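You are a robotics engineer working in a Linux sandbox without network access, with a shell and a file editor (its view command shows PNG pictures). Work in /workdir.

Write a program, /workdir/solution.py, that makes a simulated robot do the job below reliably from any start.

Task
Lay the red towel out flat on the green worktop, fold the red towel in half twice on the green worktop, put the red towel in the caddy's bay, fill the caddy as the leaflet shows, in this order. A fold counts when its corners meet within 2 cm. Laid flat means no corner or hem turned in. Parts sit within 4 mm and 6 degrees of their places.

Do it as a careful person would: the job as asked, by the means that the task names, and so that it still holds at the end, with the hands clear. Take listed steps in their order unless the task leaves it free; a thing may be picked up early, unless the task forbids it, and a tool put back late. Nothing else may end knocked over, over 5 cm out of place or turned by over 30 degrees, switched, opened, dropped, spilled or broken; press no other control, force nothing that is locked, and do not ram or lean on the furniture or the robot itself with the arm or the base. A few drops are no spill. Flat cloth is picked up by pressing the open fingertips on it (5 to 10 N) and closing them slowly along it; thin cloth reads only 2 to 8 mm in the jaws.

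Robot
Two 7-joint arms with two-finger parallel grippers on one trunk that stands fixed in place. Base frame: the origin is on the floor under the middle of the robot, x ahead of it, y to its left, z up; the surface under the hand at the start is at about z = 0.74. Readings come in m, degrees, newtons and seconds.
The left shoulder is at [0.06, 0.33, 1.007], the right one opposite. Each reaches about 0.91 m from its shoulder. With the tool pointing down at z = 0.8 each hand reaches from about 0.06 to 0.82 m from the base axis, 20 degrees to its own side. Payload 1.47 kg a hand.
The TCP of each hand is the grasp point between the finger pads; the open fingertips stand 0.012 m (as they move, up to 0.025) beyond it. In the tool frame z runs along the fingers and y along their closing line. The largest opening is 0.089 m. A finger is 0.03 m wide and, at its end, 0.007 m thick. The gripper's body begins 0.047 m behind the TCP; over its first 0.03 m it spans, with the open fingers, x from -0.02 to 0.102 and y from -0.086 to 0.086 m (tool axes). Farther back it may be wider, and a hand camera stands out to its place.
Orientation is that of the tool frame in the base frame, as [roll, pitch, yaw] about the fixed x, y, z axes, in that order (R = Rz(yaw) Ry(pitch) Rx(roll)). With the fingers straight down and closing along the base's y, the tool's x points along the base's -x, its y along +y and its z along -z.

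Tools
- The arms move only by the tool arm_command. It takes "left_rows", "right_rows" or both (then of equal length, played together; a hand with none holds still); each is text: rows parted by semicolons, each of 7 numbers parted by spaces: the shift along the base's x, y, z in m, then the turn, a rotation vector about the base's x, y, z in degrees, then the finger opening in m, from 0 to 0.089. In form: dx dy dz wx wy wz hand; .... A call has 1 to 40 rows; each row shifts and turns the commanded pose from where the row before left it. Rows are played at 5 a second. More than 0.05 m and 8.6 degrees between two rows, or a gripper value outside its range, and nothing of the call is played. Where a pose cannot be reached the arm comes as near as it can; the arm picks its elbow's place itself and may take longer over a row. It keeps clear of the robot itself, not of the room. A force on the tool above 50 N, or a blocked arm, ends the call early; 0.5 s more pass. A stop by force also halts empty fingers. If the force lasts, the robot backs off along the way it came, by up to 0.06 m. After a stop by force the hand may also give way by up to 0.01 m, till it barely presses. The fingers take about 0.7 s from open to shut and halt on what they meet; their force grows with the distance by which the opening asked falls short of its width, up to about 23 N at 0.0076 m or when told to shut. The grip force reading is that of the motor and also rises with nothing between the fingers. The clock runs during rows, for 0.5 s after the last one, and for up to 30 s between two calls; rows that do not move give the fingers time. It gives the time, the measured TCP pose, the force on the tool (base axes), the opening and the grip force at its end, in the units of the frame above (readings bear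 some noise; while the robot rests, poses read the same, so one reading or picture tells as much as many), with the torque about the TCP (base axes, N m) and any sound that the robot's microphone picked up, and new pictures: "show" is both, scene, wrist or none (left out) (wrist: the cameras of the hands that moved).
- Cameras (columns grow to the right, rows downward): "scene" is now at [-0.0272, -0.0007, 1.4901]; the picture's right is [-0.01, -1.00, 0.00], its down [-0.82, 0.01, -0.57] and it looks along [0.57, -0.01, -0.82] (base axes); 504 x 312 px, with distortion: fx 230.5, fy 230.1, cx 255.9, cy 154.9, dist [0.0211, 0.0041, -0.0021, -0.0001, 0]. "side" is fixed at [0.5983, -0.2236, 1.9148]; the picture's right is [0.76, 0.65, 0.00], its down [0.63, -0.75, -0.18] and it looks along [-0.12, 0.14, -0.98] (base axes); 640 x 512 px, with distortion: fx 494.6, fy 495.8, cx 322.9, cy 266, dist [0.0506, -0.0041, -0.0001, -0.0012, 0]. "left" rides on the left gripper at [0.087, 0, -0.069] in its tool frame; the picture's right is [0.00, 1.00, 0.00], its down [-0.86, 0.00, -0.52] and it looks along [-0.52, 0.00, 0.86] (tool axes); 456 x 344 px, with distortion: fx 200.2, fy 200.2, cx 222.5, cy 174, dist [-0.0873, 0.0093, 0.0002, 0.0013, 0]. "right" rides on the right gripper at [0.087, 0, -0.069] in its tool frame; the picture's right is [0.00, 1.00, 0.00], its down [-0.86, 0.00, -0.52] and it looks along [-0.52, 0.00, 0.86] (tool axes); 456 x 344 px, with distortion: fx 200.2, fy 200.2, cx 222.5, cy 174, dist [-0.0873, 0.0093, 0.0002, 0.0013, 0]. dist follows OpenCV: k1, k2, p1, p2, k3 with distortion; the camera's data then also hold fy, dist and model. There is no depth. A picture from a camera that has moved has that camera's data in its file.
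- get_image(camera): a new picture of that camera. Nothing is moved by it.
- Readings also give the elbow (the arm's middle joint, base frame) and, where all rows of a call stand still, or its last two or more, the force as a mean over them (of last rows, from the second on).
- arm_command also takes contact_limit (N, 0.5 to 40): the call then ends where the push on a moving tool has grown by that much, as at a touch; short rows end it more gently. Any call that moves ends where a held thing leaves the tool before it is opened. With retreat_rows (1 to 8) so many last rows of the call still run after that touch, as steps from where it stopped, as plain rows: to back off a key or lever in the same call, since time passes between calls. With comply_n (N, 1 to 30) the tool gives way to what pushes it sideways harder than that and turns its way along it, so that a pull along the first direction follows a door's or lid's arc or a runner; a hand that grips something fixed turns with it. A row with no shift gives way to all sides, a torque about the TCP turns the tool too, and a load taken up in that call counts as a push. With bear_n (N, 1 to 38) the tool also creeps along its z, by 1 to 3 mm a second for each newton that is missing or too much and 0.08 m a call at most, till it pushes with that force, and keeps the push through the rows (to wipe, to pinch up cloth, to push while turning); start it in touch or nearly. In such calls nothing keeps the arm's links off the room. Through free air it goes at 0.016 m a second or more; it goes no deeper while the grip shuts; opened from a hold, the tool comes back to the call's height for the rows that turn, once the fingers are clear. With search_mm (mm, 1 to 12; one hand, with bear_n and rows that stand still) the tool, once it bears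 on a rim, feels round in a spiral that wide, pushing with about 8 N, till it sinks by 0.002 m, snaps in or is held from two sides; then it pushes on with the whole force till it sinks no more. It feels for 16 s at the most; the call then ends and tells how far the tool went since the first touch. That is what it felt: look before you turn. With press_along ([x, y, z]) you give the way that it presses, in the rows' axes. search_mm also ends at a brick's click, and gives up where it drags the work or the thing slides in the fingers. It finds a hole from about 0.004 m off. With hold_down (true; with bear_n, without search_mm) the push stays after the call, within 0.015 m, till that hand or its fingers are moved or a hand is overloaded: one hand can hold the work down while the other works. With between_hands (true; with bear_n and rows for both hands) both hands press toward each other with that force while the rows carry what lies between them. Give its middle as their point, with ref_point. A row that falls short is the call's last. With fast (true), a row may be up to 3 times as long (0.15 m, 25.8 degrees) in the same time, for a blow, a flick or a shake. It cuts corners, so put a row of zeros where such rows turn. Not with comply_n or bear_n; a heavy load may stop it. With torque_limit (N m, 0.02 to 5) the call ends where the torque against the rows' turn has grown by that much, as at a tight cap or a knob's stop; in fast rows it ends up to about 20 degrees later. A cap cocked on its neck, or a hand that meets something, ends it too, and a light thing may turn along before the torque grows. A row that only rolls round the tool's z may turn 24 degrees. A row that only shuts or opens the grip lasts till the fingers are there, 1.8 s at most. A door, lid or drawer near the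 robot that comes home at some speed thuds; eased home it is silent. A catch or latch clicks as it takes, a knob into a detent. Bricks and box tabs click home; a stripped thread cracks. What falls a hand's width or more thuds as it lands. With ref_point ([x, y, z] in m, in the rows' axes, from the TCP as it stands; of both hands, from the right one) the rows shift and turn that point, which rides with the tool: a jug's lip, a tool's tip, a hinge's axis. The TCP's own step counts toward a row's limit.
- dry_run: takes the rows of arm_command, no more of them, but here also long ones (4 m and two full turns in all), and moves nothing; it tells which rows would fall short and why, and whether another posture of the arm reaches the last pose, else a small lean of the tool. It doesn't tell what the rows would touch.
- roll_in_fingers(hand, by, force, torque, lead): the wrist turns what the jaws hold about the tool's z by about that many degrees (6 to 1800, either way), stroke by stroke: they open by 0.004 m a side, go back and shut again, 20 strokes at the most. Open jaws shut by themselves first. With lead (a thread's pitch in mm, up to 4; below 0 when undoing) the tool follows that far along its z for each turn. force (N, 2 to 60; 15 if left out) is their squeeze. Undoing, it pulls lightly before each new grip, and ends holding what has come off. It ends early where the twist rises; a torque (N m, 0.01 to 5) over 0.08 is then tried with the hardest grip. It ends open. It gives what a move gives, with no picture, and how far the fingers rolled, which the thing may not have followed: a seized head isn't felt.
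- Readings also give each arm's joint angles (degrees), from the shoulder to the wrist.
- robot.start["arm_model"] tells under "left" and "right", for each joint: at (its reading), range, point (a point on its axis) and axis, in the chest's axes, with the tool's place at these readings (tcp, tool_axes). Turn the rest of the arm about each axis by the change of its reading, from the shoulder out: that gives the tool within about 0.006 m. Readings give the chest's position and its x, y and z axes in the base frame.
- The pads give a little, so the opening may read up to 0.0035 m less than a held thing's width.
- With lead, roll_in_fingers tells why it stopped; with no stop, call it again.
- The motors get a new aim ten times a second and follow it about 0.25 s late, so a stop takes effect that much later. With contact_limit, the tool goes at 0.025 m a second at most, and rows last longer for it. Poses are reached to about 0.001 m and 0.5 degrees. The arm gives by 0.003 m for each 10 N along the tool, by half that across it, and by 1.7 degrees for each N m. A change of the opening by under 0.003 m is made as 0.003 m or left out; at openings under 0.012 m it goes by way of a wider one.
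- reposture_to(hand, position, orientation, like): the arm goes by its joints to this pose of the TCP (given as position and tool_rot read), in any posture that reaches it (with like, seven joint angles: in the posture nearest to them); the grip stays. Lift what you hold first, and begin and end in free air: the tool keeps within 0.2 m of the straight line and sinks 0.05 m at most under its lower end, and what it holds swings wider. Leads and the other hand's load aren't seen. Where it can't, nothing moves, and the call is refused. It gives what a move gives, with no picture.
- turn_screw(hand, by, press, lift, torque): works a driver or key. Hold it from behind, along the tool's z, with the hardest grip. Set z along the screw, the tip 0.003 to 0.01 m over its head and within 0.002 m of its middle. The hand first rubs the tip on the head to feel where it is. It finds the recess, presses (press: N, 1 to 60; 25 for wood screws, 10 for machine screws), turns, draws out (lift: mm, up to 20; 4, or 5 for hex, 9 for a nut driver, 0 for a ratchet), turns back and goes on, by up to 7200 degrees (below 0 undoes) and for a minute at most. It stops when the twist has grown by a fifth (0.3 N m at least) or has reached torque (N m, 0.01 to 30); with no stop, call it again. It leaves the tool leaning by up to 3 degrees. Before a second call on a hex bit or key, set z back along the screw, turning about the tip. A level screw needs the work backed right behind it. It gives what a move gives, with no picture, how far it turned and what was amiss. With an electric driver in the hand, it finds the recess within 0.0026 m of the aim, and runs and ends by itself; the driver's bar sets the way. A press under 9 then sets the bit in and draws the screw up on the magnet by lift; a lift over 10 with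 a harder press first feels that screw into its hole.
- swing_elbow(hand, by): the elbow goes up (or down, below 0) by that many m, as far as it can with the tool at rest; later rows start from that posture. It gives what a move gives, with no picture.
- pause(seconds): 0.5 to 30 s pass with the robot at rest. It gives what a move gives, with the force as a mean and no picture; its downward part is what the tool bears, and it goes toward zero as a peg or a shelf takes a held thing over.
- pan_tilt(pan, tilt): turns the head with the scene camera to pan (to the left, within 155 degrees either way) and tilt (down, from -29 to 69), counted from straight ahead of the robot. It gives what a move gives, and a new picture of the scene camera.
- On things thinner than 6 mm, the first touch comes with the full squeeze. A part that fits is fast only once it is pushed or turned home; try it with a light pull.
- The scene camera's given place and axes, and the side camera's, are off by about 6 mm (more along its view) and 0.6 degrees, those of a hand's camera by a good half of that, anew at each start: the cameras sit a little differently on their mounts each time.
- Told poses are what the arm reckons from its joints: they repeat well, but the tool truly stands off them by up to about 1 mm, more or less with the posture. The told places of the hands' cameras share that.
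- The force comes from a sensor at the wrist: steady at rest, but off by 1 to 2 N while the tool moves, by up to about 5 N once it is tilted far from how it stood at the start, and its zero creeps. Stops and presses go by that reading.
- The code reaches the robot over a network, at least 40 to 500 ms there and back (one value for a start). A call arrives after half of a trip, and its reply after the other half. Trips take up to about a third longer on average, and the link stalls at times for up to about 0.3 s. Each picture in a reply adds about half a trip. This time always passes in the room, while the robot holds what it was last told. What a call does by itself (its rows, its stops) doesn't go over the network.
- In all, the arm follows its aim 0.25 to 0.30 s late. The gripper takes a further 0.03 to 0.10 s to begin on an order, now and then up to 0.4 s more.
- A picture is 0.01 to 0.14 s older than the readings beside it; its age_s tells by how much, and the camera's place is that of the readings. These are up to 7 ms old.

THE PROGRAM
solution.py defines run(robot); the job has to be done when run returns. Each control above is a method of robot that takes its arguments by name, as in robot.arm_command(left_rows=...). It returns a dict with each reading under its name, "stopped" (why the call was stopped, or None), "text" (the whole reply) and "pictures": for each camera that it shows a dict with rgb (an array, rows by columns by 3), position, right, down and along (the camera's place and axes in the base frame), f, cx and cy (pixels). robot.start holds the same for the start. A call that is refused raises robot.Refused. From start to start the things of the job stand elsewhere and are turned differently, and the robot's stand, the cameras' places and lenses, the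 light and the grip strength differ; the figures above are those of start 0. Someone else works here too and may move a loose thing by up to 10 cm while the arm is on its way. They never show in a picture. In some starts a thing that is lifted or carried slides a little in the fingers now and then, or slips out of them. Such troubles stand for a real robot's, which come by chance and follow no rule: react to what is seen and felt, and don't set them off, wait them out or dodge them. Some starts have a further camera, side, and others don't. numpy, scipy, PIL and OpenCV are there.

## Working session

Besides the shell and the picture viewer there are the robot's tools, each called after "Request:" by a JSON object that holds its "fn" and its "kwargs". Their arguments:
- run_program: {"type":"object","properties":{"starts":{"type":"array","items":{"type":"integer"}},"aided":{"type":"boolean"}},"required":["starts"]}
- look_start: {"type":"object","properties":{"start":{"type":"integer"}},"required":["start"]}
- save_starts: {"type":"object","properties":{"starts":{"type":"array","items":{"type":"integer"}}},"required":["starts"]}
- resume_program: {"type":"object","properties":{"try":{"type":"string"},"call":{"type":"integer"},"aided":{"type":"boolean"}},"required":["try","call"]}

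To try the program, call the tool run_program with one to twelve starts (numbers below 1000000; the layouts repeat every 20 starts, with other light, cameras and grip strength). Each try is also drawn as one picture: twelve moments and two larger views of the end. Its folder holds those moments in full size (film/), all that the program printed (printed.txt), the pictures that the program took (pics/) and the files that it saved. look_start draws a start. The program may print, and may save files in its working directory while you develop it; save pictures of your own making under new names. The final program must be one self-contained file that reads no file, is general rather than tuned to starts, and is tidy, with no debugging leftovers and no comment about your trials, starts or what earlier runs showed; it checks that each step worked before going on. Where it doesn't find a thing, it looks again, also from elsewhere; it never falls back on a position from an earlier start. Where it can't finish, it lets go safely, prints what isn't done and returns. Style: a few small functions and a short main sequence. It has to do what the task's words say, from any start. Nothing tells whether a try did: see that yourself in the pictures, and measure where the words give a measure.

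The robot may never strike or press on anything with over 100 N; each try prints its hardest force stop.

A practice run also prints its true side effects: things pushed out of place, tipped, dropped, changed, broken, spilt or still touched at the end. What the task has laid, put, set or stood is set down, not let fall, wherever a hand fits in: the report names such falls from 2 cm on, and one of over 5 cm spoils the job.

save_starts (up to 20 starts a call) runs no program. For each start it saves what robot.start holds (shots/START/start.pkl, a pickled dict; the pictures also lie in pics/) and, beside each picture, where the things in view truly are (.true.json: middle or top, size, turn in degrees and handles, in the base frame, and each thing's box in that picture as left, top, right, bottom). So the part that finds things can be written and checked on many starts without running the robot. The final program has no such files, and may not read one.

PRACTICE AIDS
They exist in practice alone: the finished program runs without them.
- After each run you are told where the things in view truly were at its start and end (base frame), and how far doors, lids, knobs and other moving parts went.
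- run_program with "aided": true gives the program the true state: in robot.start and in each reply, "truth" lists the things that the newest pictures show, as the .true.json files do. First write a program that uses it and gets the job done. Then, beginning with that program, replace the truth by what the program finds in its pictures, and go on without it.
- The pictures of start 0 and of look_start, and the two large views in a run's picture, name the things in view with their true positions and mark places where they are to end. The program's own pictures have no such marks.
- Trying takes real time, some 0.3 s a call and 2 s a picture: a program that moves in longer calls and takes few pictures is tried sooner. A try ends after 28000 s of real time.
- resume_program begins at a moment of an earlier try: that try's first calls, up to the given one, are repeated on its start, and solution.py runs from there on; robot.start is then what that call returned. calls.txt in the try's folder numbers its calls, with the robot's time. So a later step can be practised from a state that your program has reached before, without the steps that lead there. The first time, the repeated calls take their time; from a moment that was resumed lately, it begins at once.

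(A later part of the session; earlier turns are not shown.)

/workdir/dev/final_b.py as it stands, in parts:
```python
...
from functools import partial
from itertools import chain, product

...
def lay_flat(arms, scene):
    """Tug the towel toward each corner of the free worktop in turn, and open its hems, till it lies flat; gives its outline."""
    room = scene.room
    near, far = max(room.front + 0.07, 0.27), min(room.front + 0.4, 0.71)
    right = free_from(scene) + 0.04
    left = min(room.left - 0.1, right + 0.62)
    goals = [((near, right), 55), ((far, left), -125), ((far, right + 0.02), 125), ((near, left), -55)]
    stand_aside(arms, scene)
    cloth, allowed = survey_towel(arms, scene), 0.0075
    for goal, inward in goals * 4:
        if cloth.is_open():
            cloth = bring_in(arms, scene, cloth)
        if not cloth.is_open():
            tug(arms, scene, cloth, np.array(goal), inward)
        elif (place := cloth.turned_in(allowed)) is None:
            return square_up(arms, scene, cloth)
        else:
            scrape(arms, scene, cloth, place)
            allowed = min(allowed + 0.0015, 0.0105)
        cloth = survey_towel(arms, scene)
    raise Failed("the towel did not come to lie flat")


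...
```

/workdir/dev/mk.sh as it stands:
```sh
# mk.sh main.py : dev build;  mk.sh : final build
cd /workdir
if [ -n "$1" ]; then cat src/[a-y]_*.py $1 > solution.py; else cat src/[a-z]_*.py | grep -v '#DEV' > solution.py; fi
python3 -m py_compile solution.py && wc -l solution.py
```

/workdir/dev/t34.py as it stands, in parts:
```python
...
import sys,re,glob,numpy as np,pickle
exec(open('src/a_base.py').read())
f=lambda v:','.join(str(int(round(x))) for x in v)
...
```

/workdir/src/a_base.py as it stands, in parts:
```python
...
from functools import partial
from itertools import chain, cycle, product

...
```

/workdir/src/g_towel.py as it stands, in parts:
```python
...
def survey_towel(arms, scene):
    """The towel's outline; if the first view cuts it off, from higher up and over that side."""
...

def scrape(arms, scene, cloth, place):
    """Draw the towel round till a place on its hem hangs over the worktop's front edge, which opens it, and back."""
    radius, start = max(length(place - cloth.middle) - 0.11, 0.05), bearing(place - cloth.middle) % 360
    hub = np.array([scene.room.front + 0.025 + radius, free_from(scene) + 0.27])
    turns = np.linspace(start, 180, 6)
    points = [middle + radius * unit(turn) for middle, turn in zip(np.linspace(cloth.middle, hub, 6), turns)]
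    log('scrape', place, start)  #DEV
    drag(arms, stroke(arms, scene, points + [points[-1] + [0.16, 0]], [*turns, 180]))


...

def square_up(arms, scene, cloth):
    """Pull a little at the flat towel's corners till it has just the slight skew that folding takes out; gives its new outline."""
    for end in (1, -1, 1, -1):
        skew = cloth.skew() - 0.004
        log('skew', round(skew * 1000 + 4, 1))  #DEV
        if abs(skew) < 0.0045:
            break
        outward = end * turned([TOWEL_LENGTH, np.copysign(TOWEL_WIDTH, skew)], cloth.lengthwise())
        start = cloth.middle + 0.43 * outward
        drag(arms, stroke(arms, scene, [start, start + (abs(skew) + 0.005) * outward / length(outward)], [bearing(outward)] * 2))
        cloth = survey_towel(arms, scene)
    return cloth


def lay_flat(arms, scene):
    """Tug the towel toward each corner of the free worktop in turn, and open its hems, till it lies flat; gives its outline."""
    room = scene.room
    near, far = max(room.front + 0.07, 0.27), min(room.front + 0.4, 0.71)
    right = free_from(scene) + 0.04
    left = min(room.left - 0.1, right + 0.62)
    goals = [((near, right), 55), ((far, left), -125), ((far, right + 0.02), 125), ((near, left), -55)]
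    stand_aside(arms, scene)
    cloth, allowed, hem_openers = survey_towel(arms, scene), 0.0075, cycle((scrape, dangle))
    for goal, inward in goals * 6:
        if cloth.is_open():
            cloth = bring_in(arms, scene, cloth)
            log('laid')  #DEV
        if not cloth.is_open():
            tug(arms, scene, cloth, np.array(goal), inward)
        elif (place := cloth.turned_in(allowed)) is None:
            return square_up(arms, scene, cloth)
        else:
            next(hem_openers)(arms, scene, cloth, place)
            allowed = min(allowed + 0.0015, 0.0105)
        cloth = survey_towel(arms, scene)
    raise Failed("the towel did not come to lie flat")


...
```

View /workdir/view/a.png

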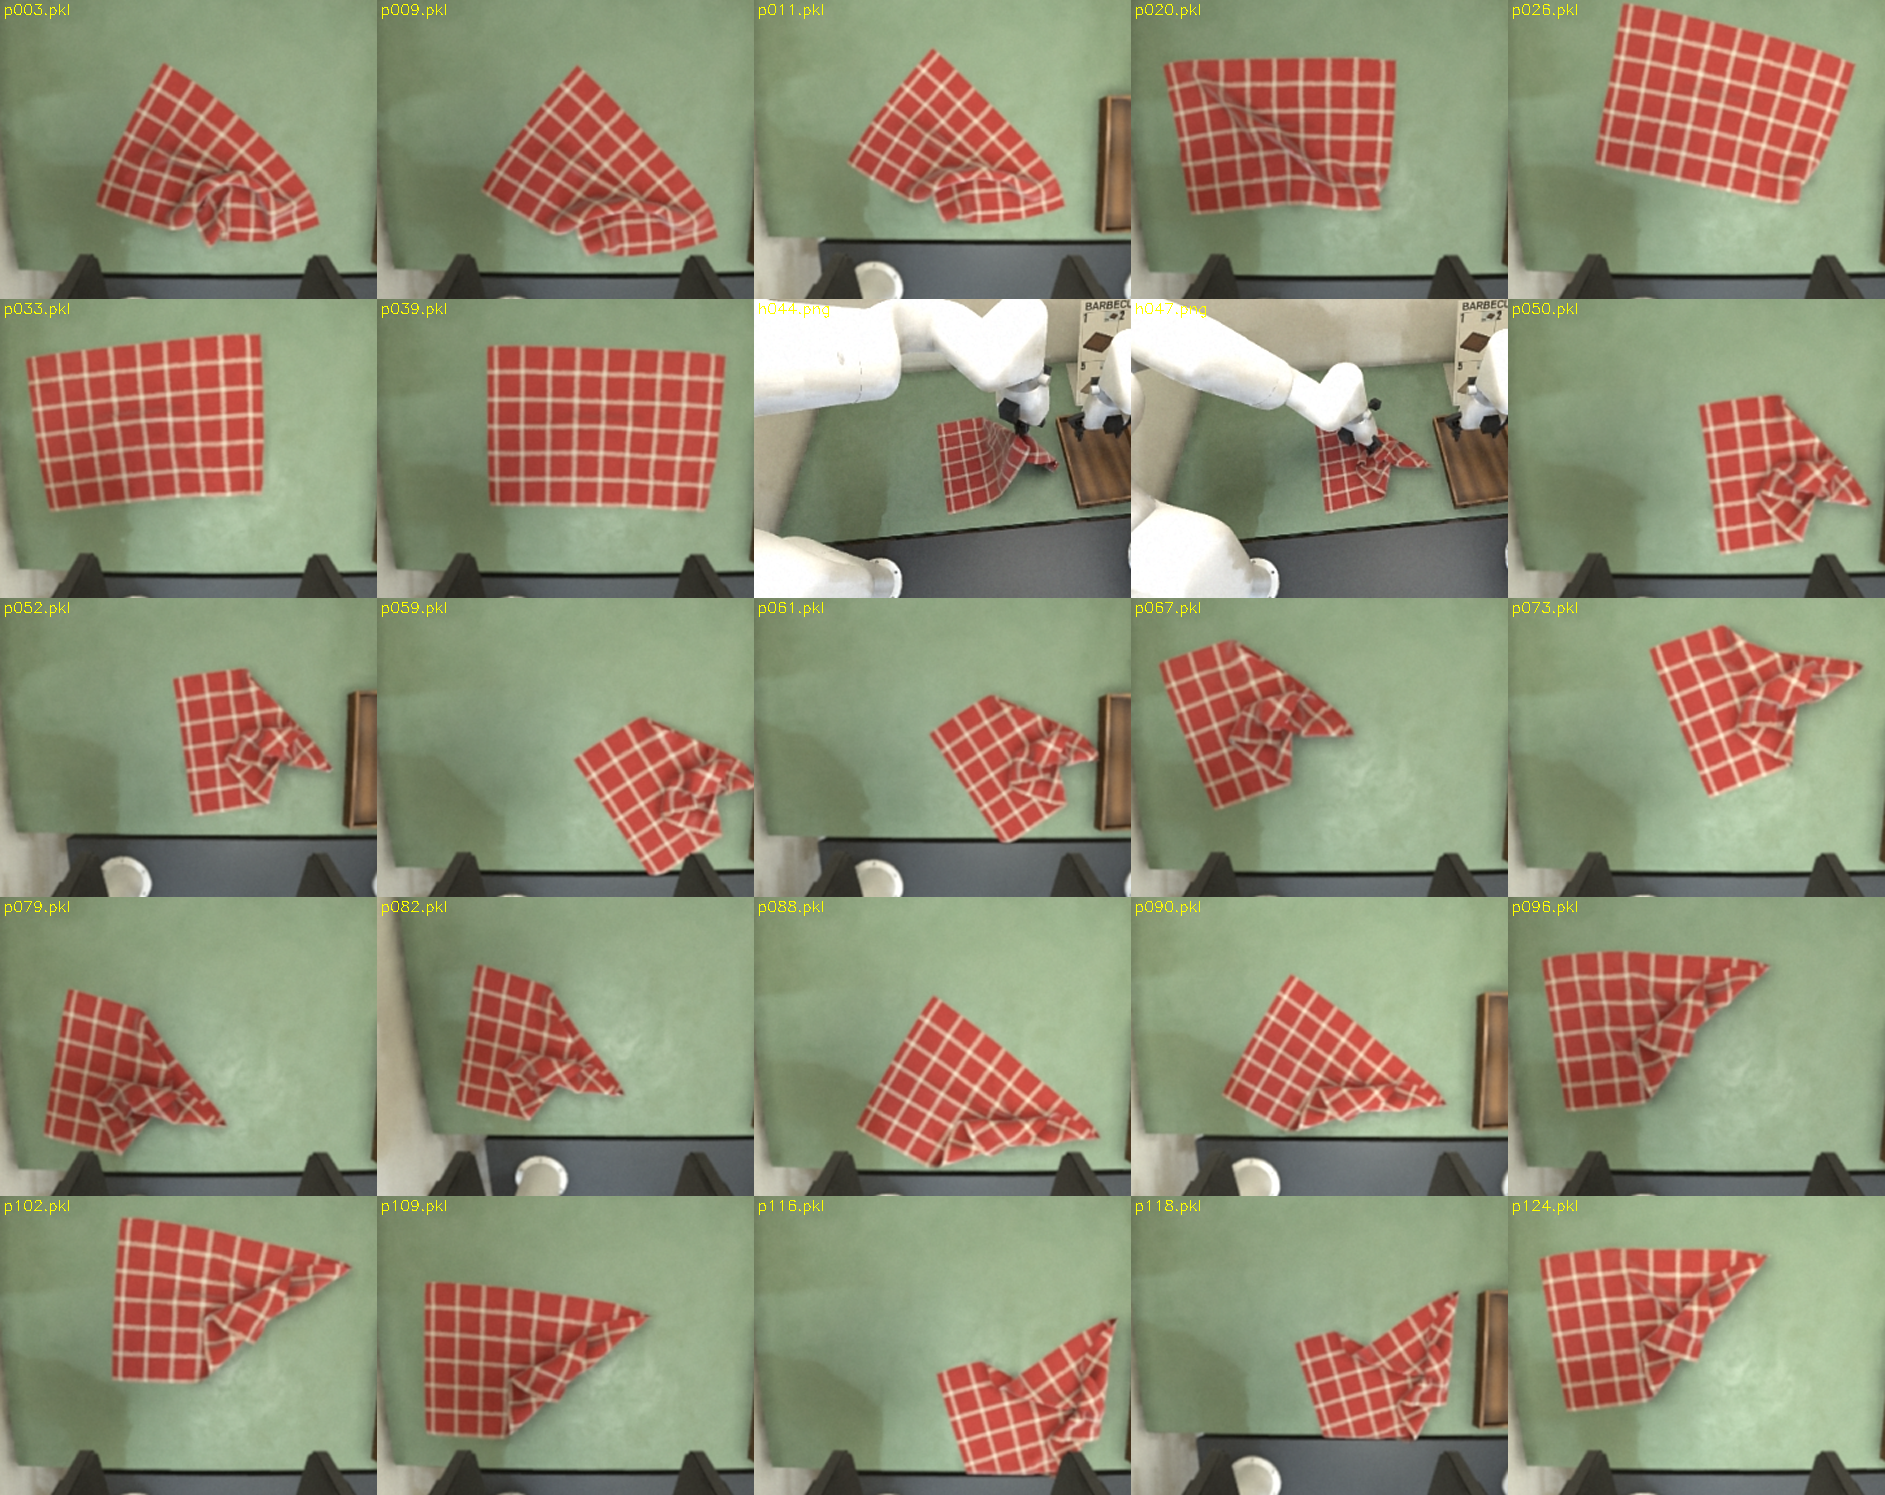

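```bash
cd /workdir; python3 - <<'E'
import re
p='src/g_towel.py'; s=open(p).read()
s=re.sub(r'def dangle\(.*?\n\n\ndef square_up','def square_up',s,flags=re.S)
s=s.replace("    cloth, allowed, hem_openers = survey_towel(arms, scene), 0.0075, cycle((scrape, dangle))","    cloth, allowed = survey_towel(arms, scene), 0.0075")
s=s.replace("next(hem_openers)(arms","scrape(arms").replace("goals * 6","goals * 8")
open(p,'w').write(s)
p='src/a_base.py'; s=open(p).read()
s=s.replace("chain, cycle, product","chain, product"); open(p,'w').write(s)
E
sh dev/mk.sh; diff dev/final_b.py solution.py; cp solution.py dev/final_c.py
```

```text
1515 solution.py
999c999
<     for goal, inward in goals * 4:
---
>     for goal, inward in goals * 8:
1206c1206,1207
<             drag(arms, [pose(press, TOUCH - 0.005, heading + 90, 0.076), pose(goal, TOUCH - 0.005, 90 - 0.03 * heading, 0.076)], RIGHT)
---
>             settling = [pose(press, TOUCH - 0.005, heading + 90, 0.076)] * 6
>             drag(arms, settling + [pose(goal, TOUCH - 0.005, 90 - 0.03 * heading, 0.076)], RIGHT)
```

Request:
{"fn": "run_program", "kwargs": {"starts": [412,413,414,415,416,417,418,419,420,421,422,423]}}

```text
start 412: the program ran to its end; ended at 563 s after 270 calls; force stops 0; side effects: none; picture: runs/080_start412/film.png
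truly, at the start (base frame, m): red towel middle [0.523, 0.395, 0.756], its own corners [[0.462, 0.449, 0.741], [0.446, 0.302, 0.741], [0.613, 0.292, 0.741], [0.666, 0.489, 0.741]], 34% lying open; green worktop top [0.56, 0.05, 0.74], turned 90.0 degrees; caddy's bay top [0.456, -0.18, 0.746], turned -93.0 degrees; barbecue caddy middle [0.454, -0.214, 0.757], turned -93.0 degrees; ketchup bottle middle [0.444, -0.554, 0.818], turned -80.0 degrees; mustard bottle middle [0.433, -0.45, 0.818], turned 172.0 degrees; salt pot middle [0.536, -0.424, 0.781], turned -120.0 degrees; pepper pot middle [0.327, -0.501, 0.781], turned -82.0 degrees; leaflet middle [0.73, -0.274, 0.873], turned -90.0 degrees
truly, at the end (base frame, m): red towel middle [0.453, -0.183, 0.749], its own corners [[0.351, -0.109, 0.751], [0.348, -0.113, 0.75], [0.347, -0.11, 0.749], [0.348, -0.112, 0.747]], 25% lying open; green worktop top [0.56, 0.05, 0.74], turned 90.0 degrees; caddy's bay top [0.456, -0.18, 0.746], turned -93.0 degrees; barbecue caddy middle [0.454, -0.214, 0.757], turned -93.0 degrees; ketchup bottle middle [0.551, -0.318, 0.824], turned -101.0 degrees; mustard bottle middle [0.479, -0.315, 0.824], turned -178.0 degrees; salt pot middle [0.411, -0.311, 0.787], turned 160.0 degrees; pepper pot middle [0.343, -0.307, 0.787], turned -63.0 degrees
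The job is done.

start 413: the program ran to its end; ended at 639 s after 273 calls; force stops 0; side effects: none; picture: runs/080_start413/film.png
truly, at the start (base frame, m): red towel middle [0.636, 0.329, 0.757], its own corners [[0.572, 0.376, 0.741], [0.568, 0.236, 0.741], [0.712, 0.213, 0.741], [0.807, 0.415, 0.741]], 35% lying open; green worktop top [0.66, -0.05, 0.74], turned 90.0 degrees; caddy's bay top [0.568, -0.23, 0.746], turned -97.0 degrees; barbecue caddy middle [0.564, -0.263, 0.757], turned -97.0 degrees; ketchup bottle middle [0.502, -0.673, 0.818], turned -18.0 degrees; mustard bottle middle [0.445, -0.602, 0.818], turned -175.0 degrees; salt pot middle [0.657, -0.513, 0.781], turned -95.0 degrees; pepper pot middle [0.431, -0.471, 0.781], turned -17.0 degrees; leaflet middle [0.834, -0.39, 0.873], turned -90.0 degrees
truly, at the end (base frame, m): red towel middle [0.568, -0.231, 0.749], its own corners [[0.472, -0.15, 0.752], [0.471, -0.154, 0.75], [0.467, -0.153, 0.748], [0.468, -0.155, 0.747]], 26% lying open; green worktop top [0.66, -0.05, 0.74], turned 90.0 degrees; caddy's bay top [0.568, -0.23, 0.746], turned -97.0 degrees; barbecue caddy middle [0.564, -0.263, 0.757], turned -97.0 degrees; ketchup bottle middle [0.652, -0.375, 0.824], turned 6.0 degrees; mustard bottle middle [0.582, -0.368, 0.824], turned -144.0 degrees; salt pot middle [0.515, -0.357, 0.787], turned 149.0 degrees; pepper pot middle [0.447, -0.35, 0.787], turned -7.0 degrees
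The job is done.

start 414: the program ran to its end; ended at 439 s after 214 calls; force stops 0; side effects: none; picture: runs/080_start414/film.png
truly, at the start (base frame, m): red towel middle [0.505, 0.402, 0.757], its own corners [[0.456, 0.449, 0.741], [0.417, 0.357, 0.75], [0.579, 0.285, 0.741], [0.656, 0.476, 0.741]], 33% lying open; green worktop top [0.51, -0.05, 0.74], turned 90.0 degrees; caddy's bay top [0.404, -0.221, 0.746], turned -102.0 degrees; barbecue caddy middle [0.397, -0.254, 0.757], turned -102.0 degrees; ketchup bottle middle [0.288, -0.48, 0.818], turned -152.0 degrees; mustard bottle middle [0.401, -0.519, 0.818], turned -57.0 degrees; salt pot middle [0.321, -0.586, 0.781], turned -44.0 degrees; pepper pot middle [0.436, -0.625, 0.781], turned 158.0 degrees; leaflet middle [0.682, -0.356, 0.873], turned -90.0 degrees
truly, at the end (base frame, m): red towel middle [0.402, -0.224, 0.749], its own corners [[0.308, -0.135, 0.749], [0.312, -0.14, 0.747], [0.312, -0.136, 0.751], [0.308, -0.14, 0.75]], 27% lying open; green worktop top [0.51, -0.05, 0.74], turned 90.0 degrees; caddy's bay top [0.404, -0.221, 0.746], turned -102.0 degrees; barbecue caddy middle [0.397, -0.254, 0.757], turned -102.0 degrees; ketchup bottle middle [0.475, -0.372, 0.824], turned -152.0 degrees; mustard bottle middle [0.405, -0.357, 0.824], turned -37.0 degrees; salt pot middle [0.338, -0.343, 0.787], turned -5.0 degrees; pepper pot middle [0.273, -0.33, 0.787], turned 178.0 degrees; leaflet middle [0.682, -0.356, 0.873], turned -90.0 degrees
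The job is done.

start 415: the program ran to its end; ended at 624 s after 235 calls; force stops 0; side effects: none; picture: runs/080_start415/film.png
truly, at the start (base frame, m): red towel middle [0.66, 0.312, 0.757], its own corners [[0.624, 0.392, 0.741], [0.568, 0.256, 0.742], [0.686, 0.185, 0.741], [0.804, 0.343, 0.741]], 31% lying open; green worktop top [0.66, -0.1, 0.74], turned 90.0 degrees; caddy's bay top [0.542, -0.27, 0.746], turned -91.0 degrees; barbecue caddy middle [0.541, -0.304, 0.757], turned -91.0 degrees; ketchup bottle middle [0.502, -0.676, 0.818], turned -179.0 degrees; mustard bottle middle [0.548, -0.514, 0.818], turned -57.0 degrees; salt pot middle [0.648, -0.497, 0.781], turned -50.0 degrees; pepper pot middle [0.47, -0.562, 0.781], turned 12.0 degrees
truly, at the end (base frame, m): red towel middle [0.54, -0.27, 0.749], its own corners [[0.429, -0.202, 0.748], [0.431, -0.208, 0.747], [0.431, -0.21, 0.752], [0.43, -0.213, 0.75]], 27% lying open; green worktop top [0.66, -0.1, 0.74], turned 90.0 degrees; caddy's bay top [0.541, -0.27, 0.746], turned -91.0 degrees; barbecue caddy middle [0.541, -0.304, 0.757], turned -91.0 degrees; ketchup bottle middle [0.642, -0.405, 0.824], turned -170.0 degrees; mustard bottle middle [0.571, -0.405, 0.824], turned -47.0 degrees; salt pot middle [0.5, -0.403, 0.787], turned -170.0 degrees; pepper pot middle [0.434, -0.402, 0.787], turned 32.0 degrees
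The job is done.

start 416: the program ran to its end; ended at 489 s after 209 calls; force stops 0; side effects: none; picture: runs/080_start416/film.png
truly, at the start (base frame, m): red towel middle [0.639, 0.382, 0.758], its own corners [[0.587, 0.443, 0.741], [0.544, 0.331, 0.763], [0.663, 0.239, 0.741], [0.792, 0.43, 0.741]], 32% lying open; green worktop top [0.61, -0.05, 0.74], turned 90.0 degrees; caddy's bay top [0.514, -0.273, 0.746], turned -84.0 degrees; barbecue caddy middle [0.517, -0.306, 0.757], turned -84.0 degrees; ketchup bottle middle [0.494, -0.508, 0.818], turned -4.0 degrees; mustard bottle middle [0.413, -0.576, 0.818], turned 18.0 degrees; salt pot middle [0.559, -0.548, 0.781], turned 13.0 degrees; pepper pot middle [0.57, -0.628, 0.781], turned -60.0 degrees; leaflet middle [0.784, -0.39, 0.873], turned -90.0 degrees
truly, at the end (base frame, m): red towel middle [0.513, -0.273, 0.749], its own corners [[0.397, -0.221, 0.749], [0.399, -0.223, 0.747], [0.402, -0.219, 0.751], [0.399, -0.222, 0.75]], 26% lying open; green worktop top [0.61, -0.05, 0.74], turned 90.0 degrees; caddy's bay top [0.514, -0.273, 0.746], turned -84.0 degrees; barbecue caddy middle [0.517, -0.306, 0.757], turned -84.0 degrees; ketchup bottle middle [0.628, -0.395, 0.824], turned 25.0 degrees; mustard bottle middle [0.558, -0.403, 0.824], turned 18.0 degrees; salt pot middle [0.487, -0.409, 0.787], turned -38.0 degrees; pepper pot middle [0.423, -0.415, 0.787], turned -40.0 degrees
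The job is done.

start 417: the program ran to its end; ended at 470 s after 209 calls; force stops 0; side effects: none; picture: runs/080_start417/film.png
truly, at the start (base frame, m): red towel middle [0.529, 0.376, 0.759], its own corners [[0.499, 0.439, 0.741], [0.441, 0.332, 0.773], [0.554, 0.245, 0.741], [0.669, 0.412, 0.741]], 29% lying open; green worktop top [0.61, -0.05, 0.74], turned 90.0 degrees; caddy's bay top [0.503, -0.246, 0.746], turned -94.0 degrees; barbecue caddy middle [0.5, -0.28, 0.757], turned -94.0 degrees; ketchup bottle middle [0.553, -0.493, 0.818], turned -137.0 degrees; mustard bottle middle [0.378, -0.523, 0.818], turned -136.0 degrees; salt pot middle [0.608, -0.574, 0.781], turned -27.0 degrees; pepper pot middle [0.529, -0.592, 0.781], turned 21.0 degrees
truly, at the end (base frame, m): red towel middle [0.503, -0.248, 0.749], its own corners [[0.398, -0.173, 0.749], [0.401, -0.176, 0.747], [0.401, -0.174, 0.751], [0.4, -0.177, 0.75]], 26% lying open; green worktop top [0.61, -0.05, 0.74], turned 90.0 degrees; caddy's bay top [0.503, -0.246, 0.746], turned -94.0 degrees; barbecue caddy middle [0.5, -0.28, 0.757], turned -94.0 degrees; ketchup bottle middle [0.596, -0.385, 0.824], turned -137.0 degrees; mustard bottle middle [0.523, -0.382, 0.824], turned -106.0 degrees; salt pot middle [0.454, -0.376, 0.787], turned -8.0 degrees; pepper pot middle [0.388, -0.371, 0.787], turned 40.0 degrees
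The job is done.

start 418: the program ran to its end; ended at 630 s after 275 calls; force stops 0; side effects: none; picture: runs/080_start418/film.png
truly, at the start (base frame, m): red towel middle [0.547, 0.271, 0.758], its own corners [[0.525, 0.339, 0.741], [0.443, 0.228, 0.743], [0.547, 0.119, 0.741], [0.706, 0.265, 0.741]], 32% lying open; green worktop top [0.56, -0.1, 0.74], turned 90.0 degrees; caddy's bay top [0.508, -0.367, 0.746], turned 177.0 degrees; barbecue caddy middle [0.474, -0.365, 0.757], turned 177.0 degrees; ketchup bottle middle [0.533, -0.56, 0.818], turned -79.0 degrees; mustard bottle middle [0.473, -0.696, 0.818], turned 105.0 degrees; salt pot middle [0.468, -0.564, 0.781], turned 99.0 degrees; pepper pot middle [0.36, -0.676, 0.781], turned 166.0 degrees; leaflet middle [0.734, -0.44, 0.873], turned -90.0 degrees
truly, at the end (base frame, m): red towel middle [0.507, -0.366, 0.75], its own corners [[0.58, -0.265, 0.753], [0.577, -0.262, 0.751], [0.575, -0.259, 0.748], [0.574, -0.261, 0.747]], 27% lying open; green worktop top [0.56, -0.1, 0.74], turned 90.0 degrees; caddy's bay top [0.508, -0.367, 0.746], turned 177.0 degrees; barbecue caddy middle [0.475, -0.365, 0.757], turned 177.0 degrees; ketchup bottle middle [0.369, -0.463, 0.824], turned -108.0 degrees; mustard bottle middle [0.374, -0.392, 0.824], turned 107.0 degrees; salt pot middle [0.378, -0.322, 0.787], turned 130.0 degrees; pepper pot middle [0.383, -0.255, 0.787], turned 165.0 degrees
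The job is done.

start 419: the program ran to its end; ended at 730 s after 277 calls; force stops 0; side effects: none; picture: runs/080_start419/film.png
truly, at the start (base frame, m): red towel middle [0.614, 0.35, 0.757], its own corners [[0.556, 0.387, 0.741], [0.571, 0.247, 0.741], [0.704, 0.239, 0.741], [0.74, 0.451, 0.742]], 33% lying open; green worktop top [0.61, -0.05, 0.74], turned 90.0 degrees; caddy's bay top [0.495, -0.279, 0.746], turned -92.0 degrees; barbecue caddy middle [0.494, -0.313, 0.757], turned -92.0 degrees; ketchup bottle middle [0.427, -0.506, 0.818], turned 169.0 degrees; mustard bottle middle [0.44, -0.644, 0.818], turned -40.0 degrees; salt pot middle [0.579, -0.561, 0.781], turned -112.0 degrees; pepper pot middle [0.591, -0.628, 0.781], turned -107.0 degrees; leaflet middle [0.771, -0.353, 0.873], turned -92.0 degrees
truly, at the end (base frame, m): red towel middle [0.492, -0.281, 0.75], its own corners [[0.39, -0.207, 0.753], [0.386, -0.213, 0.75], [0.383, -0.216, 0.748], [0.387, -0.22, 0.747]], 26% lying open; green worktop top [0.61, -0.05, 0.74], turned 90.0 degrees; caddy's bay top [0.495, -0.279, 0.746], turned -92.0 degrees; barbecue caddy middle [0.494, -0.313, 0.757], turned -92.0 degrees; ketchup bottle middle [0.593, -0.415, 0.824], turned 168.0 degrees; mustard bottle middle [0.522, -0.414, 0.824], turned 5.0 degrees; salt pot middle [0.452, -0.411, 0.787], turned 117.0 degrees; pepper pot middle [0.386, -0.41, 0.787], turned -87.0 degrees
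The job is done.

start 420: the program ran to its end; ended at 608 s after 264 calls; force stops 0; side effects: none; picture: runs/080_start420/film.png
truly, at the start (base frame, m): red towel middle [0.486, 0.391, 0.755], its own corners [[0.424, 0.437, 0.741], [0.395, 0.29, 0.742], [0.565, 0.272, 0.741], [0.647, 0.469, 0.741]], 37% lying open; green worktop top [0.56, 0.0, 0.74], turned 90.0 degrees; caddy's bay top [0.453, -0.216, 0.746], turned -96.0 degrees; barbecue caddy middle [0.45, -0.25, 0.757], turned -96.0 degrees; ketchup bottle middle [0.454, -0.467, 0.818], turned -83.0 degrees; mustard bottle middle [0.458, -0.546, 0.818], turned -80.0 degrees; salt pot middle [0.379, -0.552, 0.781], turned 153.0 degrees; pepper pot middle [0.361, -0.473, 0.781], turned -17.0 degrees; leaflet middle [0.729, -0.312, 0.873], turned -90.0 degrees
truly, at the end (base frame, m): red towel middle [0.453, -0.218, 0.749], its own corners [[0.354, -0.142, 0.751], [0.35, -0.146, 0.751], [0.351, -0.14, 0.748], [0.353, -0.143, 0.747]], 26% lying open; green worktop top [0.56, 0.0, 0.74], turned 90.0 degrees; caddy's bay top [0.453, -0.216, 0.746], turned -96.0 degrees; barbecue caddy middle [0.45, -0.25, 0.757], turned -96.0 degrees; ketchup bottle middle [0.541, -0.358, 0.824], turned -83.0 degrees; mustard bottle middle [0.471, -0.354, 0.824], turned -50.0 degrees; salt pot middle [0.401, -0.346, 0.787], turned -177.0 degrees; pepper pot middle [0.336, -0.339, 0.787], turned -7.0 degrees
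The job is done.

start 421: the program ran to its end; ended at 557 s after 253 calls; force stops 0; side effects: none; picture: runs/080_start421/film.png
truly, at the start (base frame, m): red towel middle [0.628, 0.328, 0.759], its own corners [[0.579, 0.387, 0.741], [0.555, 0.257, 0.746], [0.681, 0.203, 0.741], [0.742, 0.36, 0.741]], 29% lying open; green worktop top [0.66, -0.05, 0.74], turned 90.0 degrees; caddy's bay top [0.537, -0.289, 0.746], turned -91.0 degrees; barbecue caddy middle [0.537, -0.323, 0.757], turned -91.0 degrees; ketchup bottle middle [0.461, -0.665, 0.818], turned 3.0 degrees; mustard bottle middle [0.408, -0.532, 0.818], turned -59.0 degrees; salt pot middle [0.644, -0.568, 0.781], turned 0.0 degrees; pepper pot middle [0.558, -0.551, 0.781], turned 126.0 degrees
truly, at the end (base frame, m): red towel middle [0.534, -0.292, 0.751], its own corners [[0.427, -0.223, 0.749], [0.427, -0.229, 0.747], [0.43, -0.224, 0.754], [0.429, -0.228, 0.753]], 26% lying open; green worktop top [0.66, -0.05, 0.74], turned 90.0 degrees; caddy's bay top [0.537, -0.289, 0.746], turned -91.0 degrees; barbecue caddy middle [0.537, -0.323, 0.757], turned -91.0 degrees; ketchup bottle middle [0.638, -0.424, 0.824], turned 23.0 degrees; mustard bottle middle [0.566, -0.422, 0.824], turned -39.0 degrees; salt pot middle [0.498, -0.421, 0.787], turned -109.0 degrees; pepper pot middle [0.43, -0.42, 0.787], turned -43.0 degrees
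The job is done.

start 422: the program ran to its end; ended at 447 s after 206 calls; force stops 0; side effects: none; picture: runs/080_start422/film.png
truly, at the start (base frame, m): red towel middle [0.57, 0.378, 0.758], its own corners [[0.543, 0.437, 0.741], [0.489, 0.319, 0.745], [0.586, 0.237, 0.741], [0.718, 0.403, 0.741]], 32% lying open; green worktop top [0.61, 0.0, 0.74], turned 90.0 degrees; caddy's bay top [0.507, -0.226, 0.746], turned -87.0 degrees; barbecue caddy middle [0.509, -0.26, 0.757], turned -87.0 degrees; ketchup bottle middle [0.487, -0.582, 0.818], turned -137.0 degrees; mustard bottle middle [0.615, -0.574, 0.818], turned 15.0 degrees; salt pot middle [0.402, -0.536, 0.781], turned 69.0 degrees; pepper pot middle [0.527, -0.498, 0.781], turned -164.0 degrees; leaflet middle [0.773, -0.336, 0.873], turned -90.0 degrees
truly, at the end (base frame, m): red towel middle [0.506, -0.228, 0.749], its own corners [[0.394, -0.169, 0.749], [0.396, -0.17, 0.747], [0.393, -0.172, 0.751], [0.39, -0.175, 0.75]], 26% lying open; green worktop top [0.61, 0.0, 0.74], turned 90.0 degrees; caddy's bay top [0.507, -0.226, 0.746], turned -87.0 degrees; barbecue caddy middle [0.509, -0.26, 0.757], turned -87.0 degrees; ketchup bottle middle [0.618, -0.353, 0.824], turned -106.0 degrees; mustard bottle middle [0.546, -0.357, 0.824], turned 35.0 degrees; salt pot middle [0.477, -0.362, 0.787], turned 99.0 degrees; pepper pot middle [0.41, -0.365, 0.787], turned -5.0 degrees
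The job is done.

start 423: the program ran to its end; ended at 478 s after 217 calls; force stops 0; side effects: none; picture: runs/080_start423/film.png
truly, at the start (base frame, m): red towel middle [0.557, 0.456, 0.757], its own corners [[0.528, 0.535, 0.741], [0.451, 0.417, 0.741], [0.555, 0.313, 0.741], [0.725, 0.423, 0.741]], 34% lying open; green worktop top [0.56, 0.0, 0.74], turned 90.0 degrees; caddy's bay top [0.465, -0.241, 0.746], turned -87.0 degrees; barbecue caddy middle [0.466, -0.275, 0.757], turned -87.0 degrees; ketchup bottle middle [0.433, -0.594, 0.818], turned 78.0 degrees; mustard bottle middle [0.336, -0.513, 0.818], turned -176.0 degrees; salt pot middle [0.457, -0.489, 0.781], turned -4.0 degrees; pepper pot middle [0.558, -0.584, 0.781], turned 102.0 degrees; leaflet middle [0.729, -0.355, 0.873], turned -89.0 degrees
truly, at the end (base frame, m): red towel middle [0.463, -0.243, 0.75], its own corners [[0.351, -0.188, 0.749], [0.354, -0.19, 0.747], [0.358, -0.179, 0.752], [0.35, -0.188, 0.751]], 26% lying open; green worktop top [0.56, 0.0, 0.74], turned 90.0 degrees; caddy's bay top [0.465, -0.241, 0.746], turned -87.0 degrees; barbecue caddy middle [0.466, -0.275, 0.757], turned -87.0 degrees; ketchup bottle middle [0.574, -0.367, 0.824], turned 128.0 degrees; mustard bottle middle [0.501, -0.372, 0.824], turned -146.0 degrees; salt pot middle [0.433, -0.375, 0.787], turned -122.0 degrees; pepper pot middle [0.366, -0.379, 0.787], turned 132.0 degrees
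The job is done.
```

```bash
cd /workdir; cat > dev/t68.py <<'E'
import numpy as np,itertools
H=np.array([[0.0992,0.1037],[0.0992,0.0327],[0.0992,-0.0374],[0.0992,-0.1037]])
D={412:([0.454,-0.214,-93],[[0.551,-0.318],[0.479,-0.315],[0.411,-0.311],[0.343,-0.307]],[[0.351,-0.109,0.751],[0.348,-0.113,0.75],[0.347,-0.11,0.749],[0.348,-0.112,0.747]]),
413:([0.564,-0.263,-97],[[0.652,-0.375],[0.582,-0.368],[0.515,-0.357],[0.447,-0.35]],[[0.472,-0.15,0.752],[0.471,-0.154,0.75],[0.467,-0.153,0.748],[0.468,-0.155,0.747]]),
414:([0.397,-0.254,-102],[[0.475,-0.372],[0.405,-0.357],[0.338,-0.343],[0.273,-0.33]],[[0.308,-0.135,0.749],[0.312,-0.14,0.747],[0.312,-0.136,0.751],[0.308,-0.14,0.75]]),
415:([0.541,-0.304,-91],[[0.642,-0.405],[0.571,-0.405],[0.5,-0.403],[0.434,-0.402]],[[0.429,-0.202,0.748],[0.431,-0.208,0.747],[0.431,-0.21,0.752],[0.43,-0.213,0.75]]),
416:([0.517,-0.306,-84],[[0.628,-0.395],[0.558,-0.403],[0.487,-0.409],[0.423,-0.415]],[[0.397,-0.221,0.749],[0.399,-0.223,0.747],[0.402,-0.219,0.751],[0.399,-0.222,0.75]]),
417:([0.5,-0.28,-94],[[0.596,-0.385],[0.523,-0.382],[0.454,-0.376],[0.388,-0.371]],[[0.398,-0.173,0.749],[0.401,-0.176,0.747],[0.401,-0.174,0.751],[0.4,-0.177,0.75]]),
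418:([0.475,-0.365,177],[[0.369,-0.463],[0.374,-0.392],[0.378,-0.322],[0.383,-0.255]],[[0.58,-0.265,0.753],[0.577,-0.262,0.751],[0.575,-0.259,0.748],[0.574,-0.261,0.747]]),
419:([0.494,-0.313,-92],[[0.593,-0.415],[0.522,-0.414],[0.452,-0.411],[0.386,-0.41]],[[0.39,-0.207,0.753],[0.386,-0.213,0.75],[0.383,-0.216,0.748],[0.387,-0.22,0.747]]),
420:([0.45,-0.25,-96],[[0.541,-0.358],[0.471,-0.354],[0.401,-0.346],[0.336,-0.339]],[[0.354,-0.142,0.751],[0.35,-0.146,0.751],[0.351,-0.14,0.748],[0.353,-0.143,0.747]]),
421:([0.537,-0.323,-91],[[0.638,-0.424],[0.566,-0.422],[0.498,-0.421],[0.43,-0.42]],[[0.427,-0.223,0.749],[0.427,-0.229,0.747],[0.43,-0.224,0.754],[0.429,-0.228,0.753]]),
422:([0.509,-0.26,-87],[[0.618,-0.353],[0.546,-0.357],[0.477,-0.362],[0.41,-0.365]],[[0.394,-0.169,0.749],[0.396,-0.17,0.747],[0.393,-0.172,0.751],[0.39,-0.175,0.75]]),
423:([0.466,-0.275,-87],[[0.574,-0.367],[0.501,-0.372],[0.433,-0.375],[0.366,-0.379]],[[0.351,-0.188,0.749],[0.354,-0.19,0.747],[0.358,-0.179,0.752],[0.35,-0.188,0.751]])}
def show(D):
  for s,(c,it,co) in D.items():
    a=np.radians(c[2]); R=np.array([[np.cos(a),np.sin(a)],[-np.sin(a),np.cos(a)]])
    print(s,np.round(np.linalg.norm(np.array(it)-(c[:2]+H@R),axis=1)*1000,1),'corners',round(1000*max(np.linalg.norm(np.subtract(a,b)) for a,b in itertools.combinations(co,2))))
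if __name__=='__main__': show(D)
E
python3 dev/t68.py; for d in runs/048_*; do echo $d $(grep -a 'snap\|^pinched\|look right' $d/log.txt | tail -7 | python3 -c "
import sys,re,numpy as np,itertools
for l in sys.stdin:
    m=re.search(r'(\[\[.*\]\])(.*)',l)
    if m: C=np.array(eval(m[1])); print(m[2].strip()[:7],round(max(np.linalg.norm(a-b) for a,b in itertools.combinations(C,2))),end=' | ')
    else: print(l.strip(),end=' ')
"); done; sed -n '/^def run/,$p' runs/048_start*0/solution.py | tail -22
```

```text
412 [1.5 2.5 0.5 2.3] corners 6
413 [3.  3.5 0.2 2.3] corners 8
414 [2.9 3.5 1.8 2. ] corners 7
415 [1.  1.6 1.9 1.7] corners 11
416 [2.8 2.6 3.2 1.3] corners 6
417 [1.3 2.8 1.8 1.8] corners 5
418 [1.6 0.5 0.5 2.1] corners 9
419 [1.4 1.4 1.2 1.7] corners 15
420 [2.3 2.2 1.9 1.3] corners 7
421 [1.  2.1 0.5 1.6] corners 9
422 [0.7 0.9 1.  0.8] corners 8
423 [1.8 2.9 1.3 1.7] corners 13
runs/048_start21 0.27 24 | 0.28 20 | pinched [0.0065] gripped 22 | hanging 36 | in bay 106 | 0.22 110 |
runs/048_start39 0.26 31 | 0.26 13 | pinched [0.012] gripped 12 | hanging 232 | in bay 226 | 0.3 238 |
runs/048_start44 0.27 33 | 0.27 14 | pinched [0.008] gripped 16 | hanging 38 | in bay 48 | 0.24 49 |
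runs/048_start46 0.27 28 | 0.27 12 | pinched [0.0076] gripped 17 | hanging 99 | in bay 109 | 0.23 110 |
runs/048_start48 0.26 30 | 0.26 31 | pinched [0.0068] gripped 25 | hanging 20 | in bay 45 | 0.2 66 |
runs/048_start50 0.27 26 | 0.27 16 | pinched [0.0088] gripped 21 | hanging 41 | in bay 36 | 0.24 37 |
runs/048_start52 0.26 37 | 0.27 19 | pinched [0.0066] gripped 14 | hanging 34 | in bay 25 | 0.26 25 |
runs/048_start55 0.27 220 | 0.27 204 | pinched [0.0124] gripped 203 | hanging 82 | in bay 76 | 0.21 76 |
runs/048_start58 0.26 37 | 0.26 16 | pinched [0.0067] gripped 12 | hanging 49 | in bay 76 | 0.22 79 |
runs/048_start60 0.29 212 | 0.29 180 | pinched [0.0049] gripped 180 | hanging 75 | in bay 90 | 0.24 90 |
runs/048_start67 0.28 202 | 0.29 197 | pinched [0.0081] gripped 197 | hanging 105 | in bay 131 | 0.26 131 |
runs/048_start73 0.26 18 | 0.26 14 | pinched [0.0131] gripped 15 | hanging 37 | in bay 35 | 0.21 50 |
        log('fill', item.name, place, arms.things.get(item.name, {}).get('centre'), scene.caddy)  #DEV
        if place.axis[2] < 0.5:
            stand_up(arms, scene, index)
        elif is_seated(scene, index) or move_to_hole(arms, scene, index):
            return
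    raise Failed(f"the {item.name} did not go into its hole")
import re
TRY,START=map(int,re.findall(r'(\d+)_start(\d+)',os.getcwd())[0])
def SNAP(arms,tag=''):
    r=arms.robot.get_image(camera='scene'); arms.n+=1
    cv2.imwrite(f'h{arms.n:03d}.png',r['pictures']['scene']['rgb'][...,::-1])
    for t in r.get('truth') or []:
        if t['name']=='red towel': arms.things['red towel']=t; log(f'#{arms.n} snap',np.round(np.array(t['own_corners'])*1000).astype(int).tolist(),tag)
ORDER=[21,52,39,44,46,48,50,55,58,60,67,73]
def run(robot):
    arms=Arms(robot); k=ORDER.index(START)
    try:
        scene=get_ready(arms); log(scene)
        for h in REST: calibrate(arms,scene,h)
        v=[(0.088,0.02),(0.065,0.02),(0.088,0.11)][k%3]; log('variant',v)
        stow(arms,scene,fold_twice(arms,scene,lay_flat(arms,scene)),*v)
    except Failed as e: print(e); log('FAILED',e); SNAP(arms,'failed'); let_towel_go(arms,scene)
```

View /workdir/runs/080_start419/film.png

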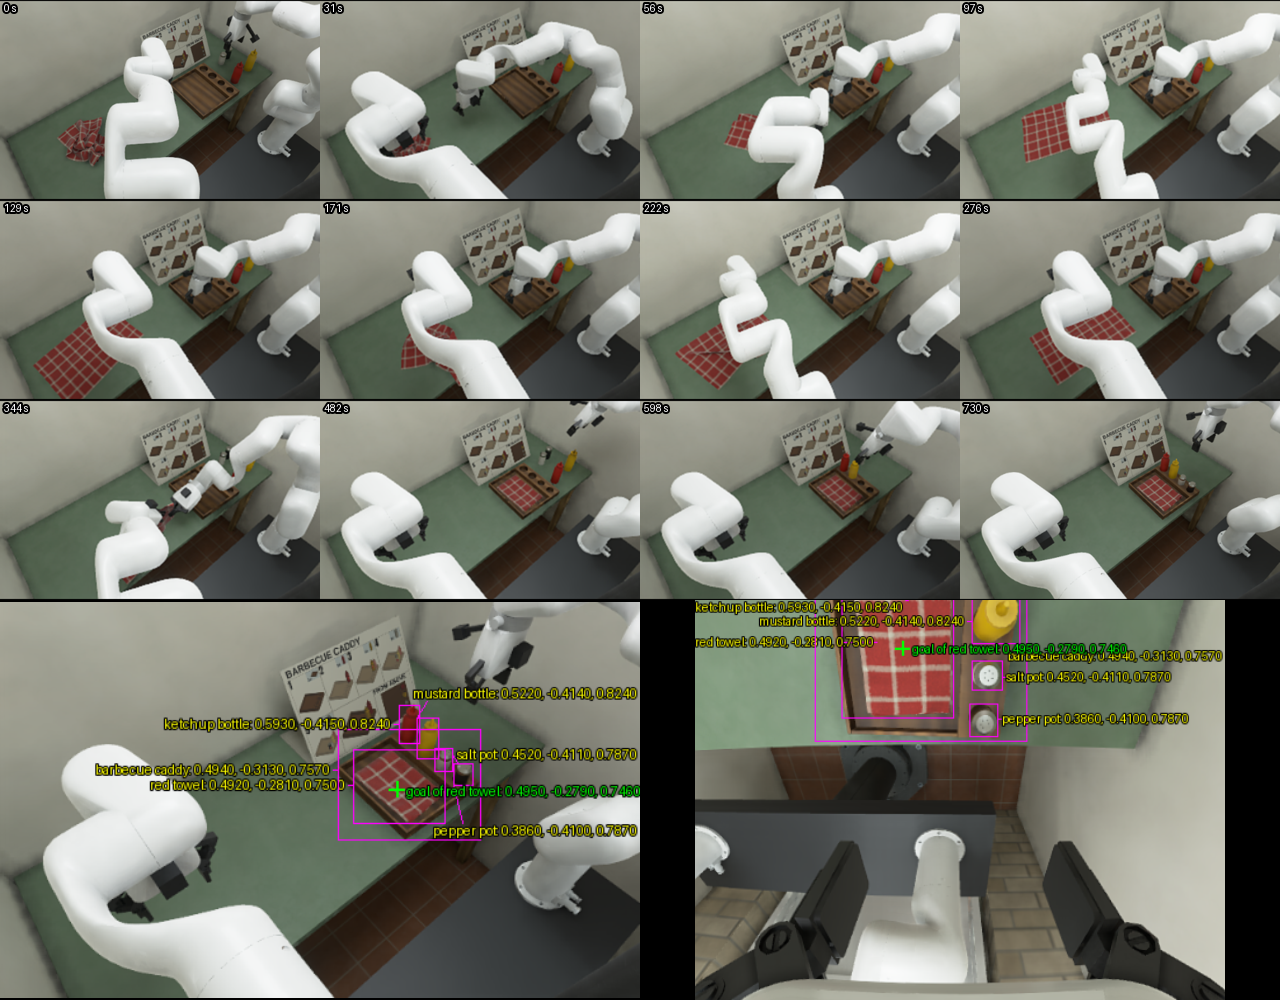

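```bash
cd /workdir; cmp solution.py dev/final_c.py && echo same; wc -l solution.py; ls; ls runs 2>/dev/null | tail -5; cat dev/t68.py
```

```text
same
1515 solution.py
__pycache__
dev
pics
runs
shots
solution.py
src
start0
view
080_start419
080_start420
080_start421
080_start422
080_start423
import numpy as np,itertools
H=np.array([[0.0992,0.1037],[0.0992,0.0327],[0.0992,-0.0374],[0.0992,-0.1037]])
D={412:([0.454,-0.214,-93],[[0.551,-0.318],[0.479,-0.315],[0.411,-0.311],[0.343,-0.307]],[[0.351,-0.109,0.751],[0.348,-0.113,0.75],[0.347,-0.11,0.749],[0.348,-0.112,0.747]]),
413:([0.564,-0.263,-97],[[0.652,-0.375],[0.582,-0.368],[0.515,-0.357],[0.447,-0.35]],[[0.472,-0.15,0.752],[0.471,-0.154,0.75],[0.467,-0.153,0.748],[0.468,-0.155,0.747]]),
414:([0.397,-0.254,-102],[[0.475,-0.372],[0.405,-0.357],[0.338,-0.343],[0.273,-0.33]],[[0.308,-0.135,0.749],[0.312,-0.14,0.747],[0.312,-0.136,0.751],[0.308,-0.14,0.75]]),
415:([0.541,-0.304,-91],[[0.642,-0.405],[0.571,-0.405],[0.5,-0.403],[0.434,-0.402]],[[0.429,-0.202,0.748],[0.431,-0.208,0.747],[0.431,-0.21,0.752],[0.43,-0.213,0.75]]),
416:([0.517,-0.306,-84],[[0.628,-0.395],[0.558,-0.403],[0.487,-0.409],[0.423,-0.415]],[[0.397,-0.221,0.749],[0.399,-0.223,0.747],[0.402,-0.219,0.751],[0.399,-0.222,0.75]]),
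417:([0.5,-0.28,-94],[[0.596,-0.385],[0.523,-0.382],[0.454,-0.376],[0.388,-0.371]],[[0.398,-0.173,0.749],[0.401,-0.176,0.747],[0.401,-0.174,0.751],[0.4,-0.177,0.75]]),
418:([0.475,-0.365,177],[[0.369,-0.463],[0.374,-0.392],[0.378,-0.322],[0.383,-0.255]],[[0.58,-0.265,0.753],[0.577,-0.262,0.751],[0.575,-0.259,0.748],[0.574,-0.261,0.747]]),
419:([0.494,-0.313,-92],[[0.593,-0.415],[0.522,-0.414],[0.452,-0.411],[0.386,-0.41]],[[0.39,-0.207,0.753],[0.386,-0.213,0.75],[0.383,-0.216,0.748],[0.387,-0.22,0.747]]),
420:([0.45,-0.25,-96],[[0.541,-0.358],[0.471,-0.354],[0.401,-0.346],[0.336,-0.339]],[[0.354,-0.142,0.751],[0.35,-0.146,0.751],[0.351,-0.14,0.748],[0.353,-0.143,0.747]]),
421:([0.537,-0.323,-91],[[0.638,-0.424],[0.566,-0.422],[0.498,-0.421],[0.43,-0.42]],[[0.427,-0.223,0.749],[0.427,-0.229,0.747],[0.43,-0.224,0.754],[0.429,-0.228,0.753]]),
422:([0.509,-0.26,-87],[[0.618,-0.353],[0.546,-0.357],[0.477,-0.362],[0.41,-0.365]],[[0.394,-0.169,0.749],[0.396,-0.17,0.747],[0.393,-0.172,0.751],[0.39,-0.175,0.75]]),
423:([0.466,-0.275,-87],[[0.574,-0.367],[0.501,-0.372],[0.433,-0.375],[0.366,-0.379]],[[0.351,-0.188,0.749],[0.354,-0.19,0.747],[0.358,-0.179,0.752],[0.35,-0.188,0.751]])}
def show(D):
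  for s,(c,it,co) in D.items():
    a=np.radians(c[2]); R=np.array([[np.cos(a),np.sin(a)],[-np.sin(a),np.cos(a)]])
    print(s,np.round(np.linalg.norm(np.array(it)-(c[:2]+H@R),axis=1)*1000,1),'corners',round(1000*max(np.linalg.norm(np.subtract(a,b)) for a,b in itertools.combinations(co,2))))
if __name__=='__main__': show(D)
```

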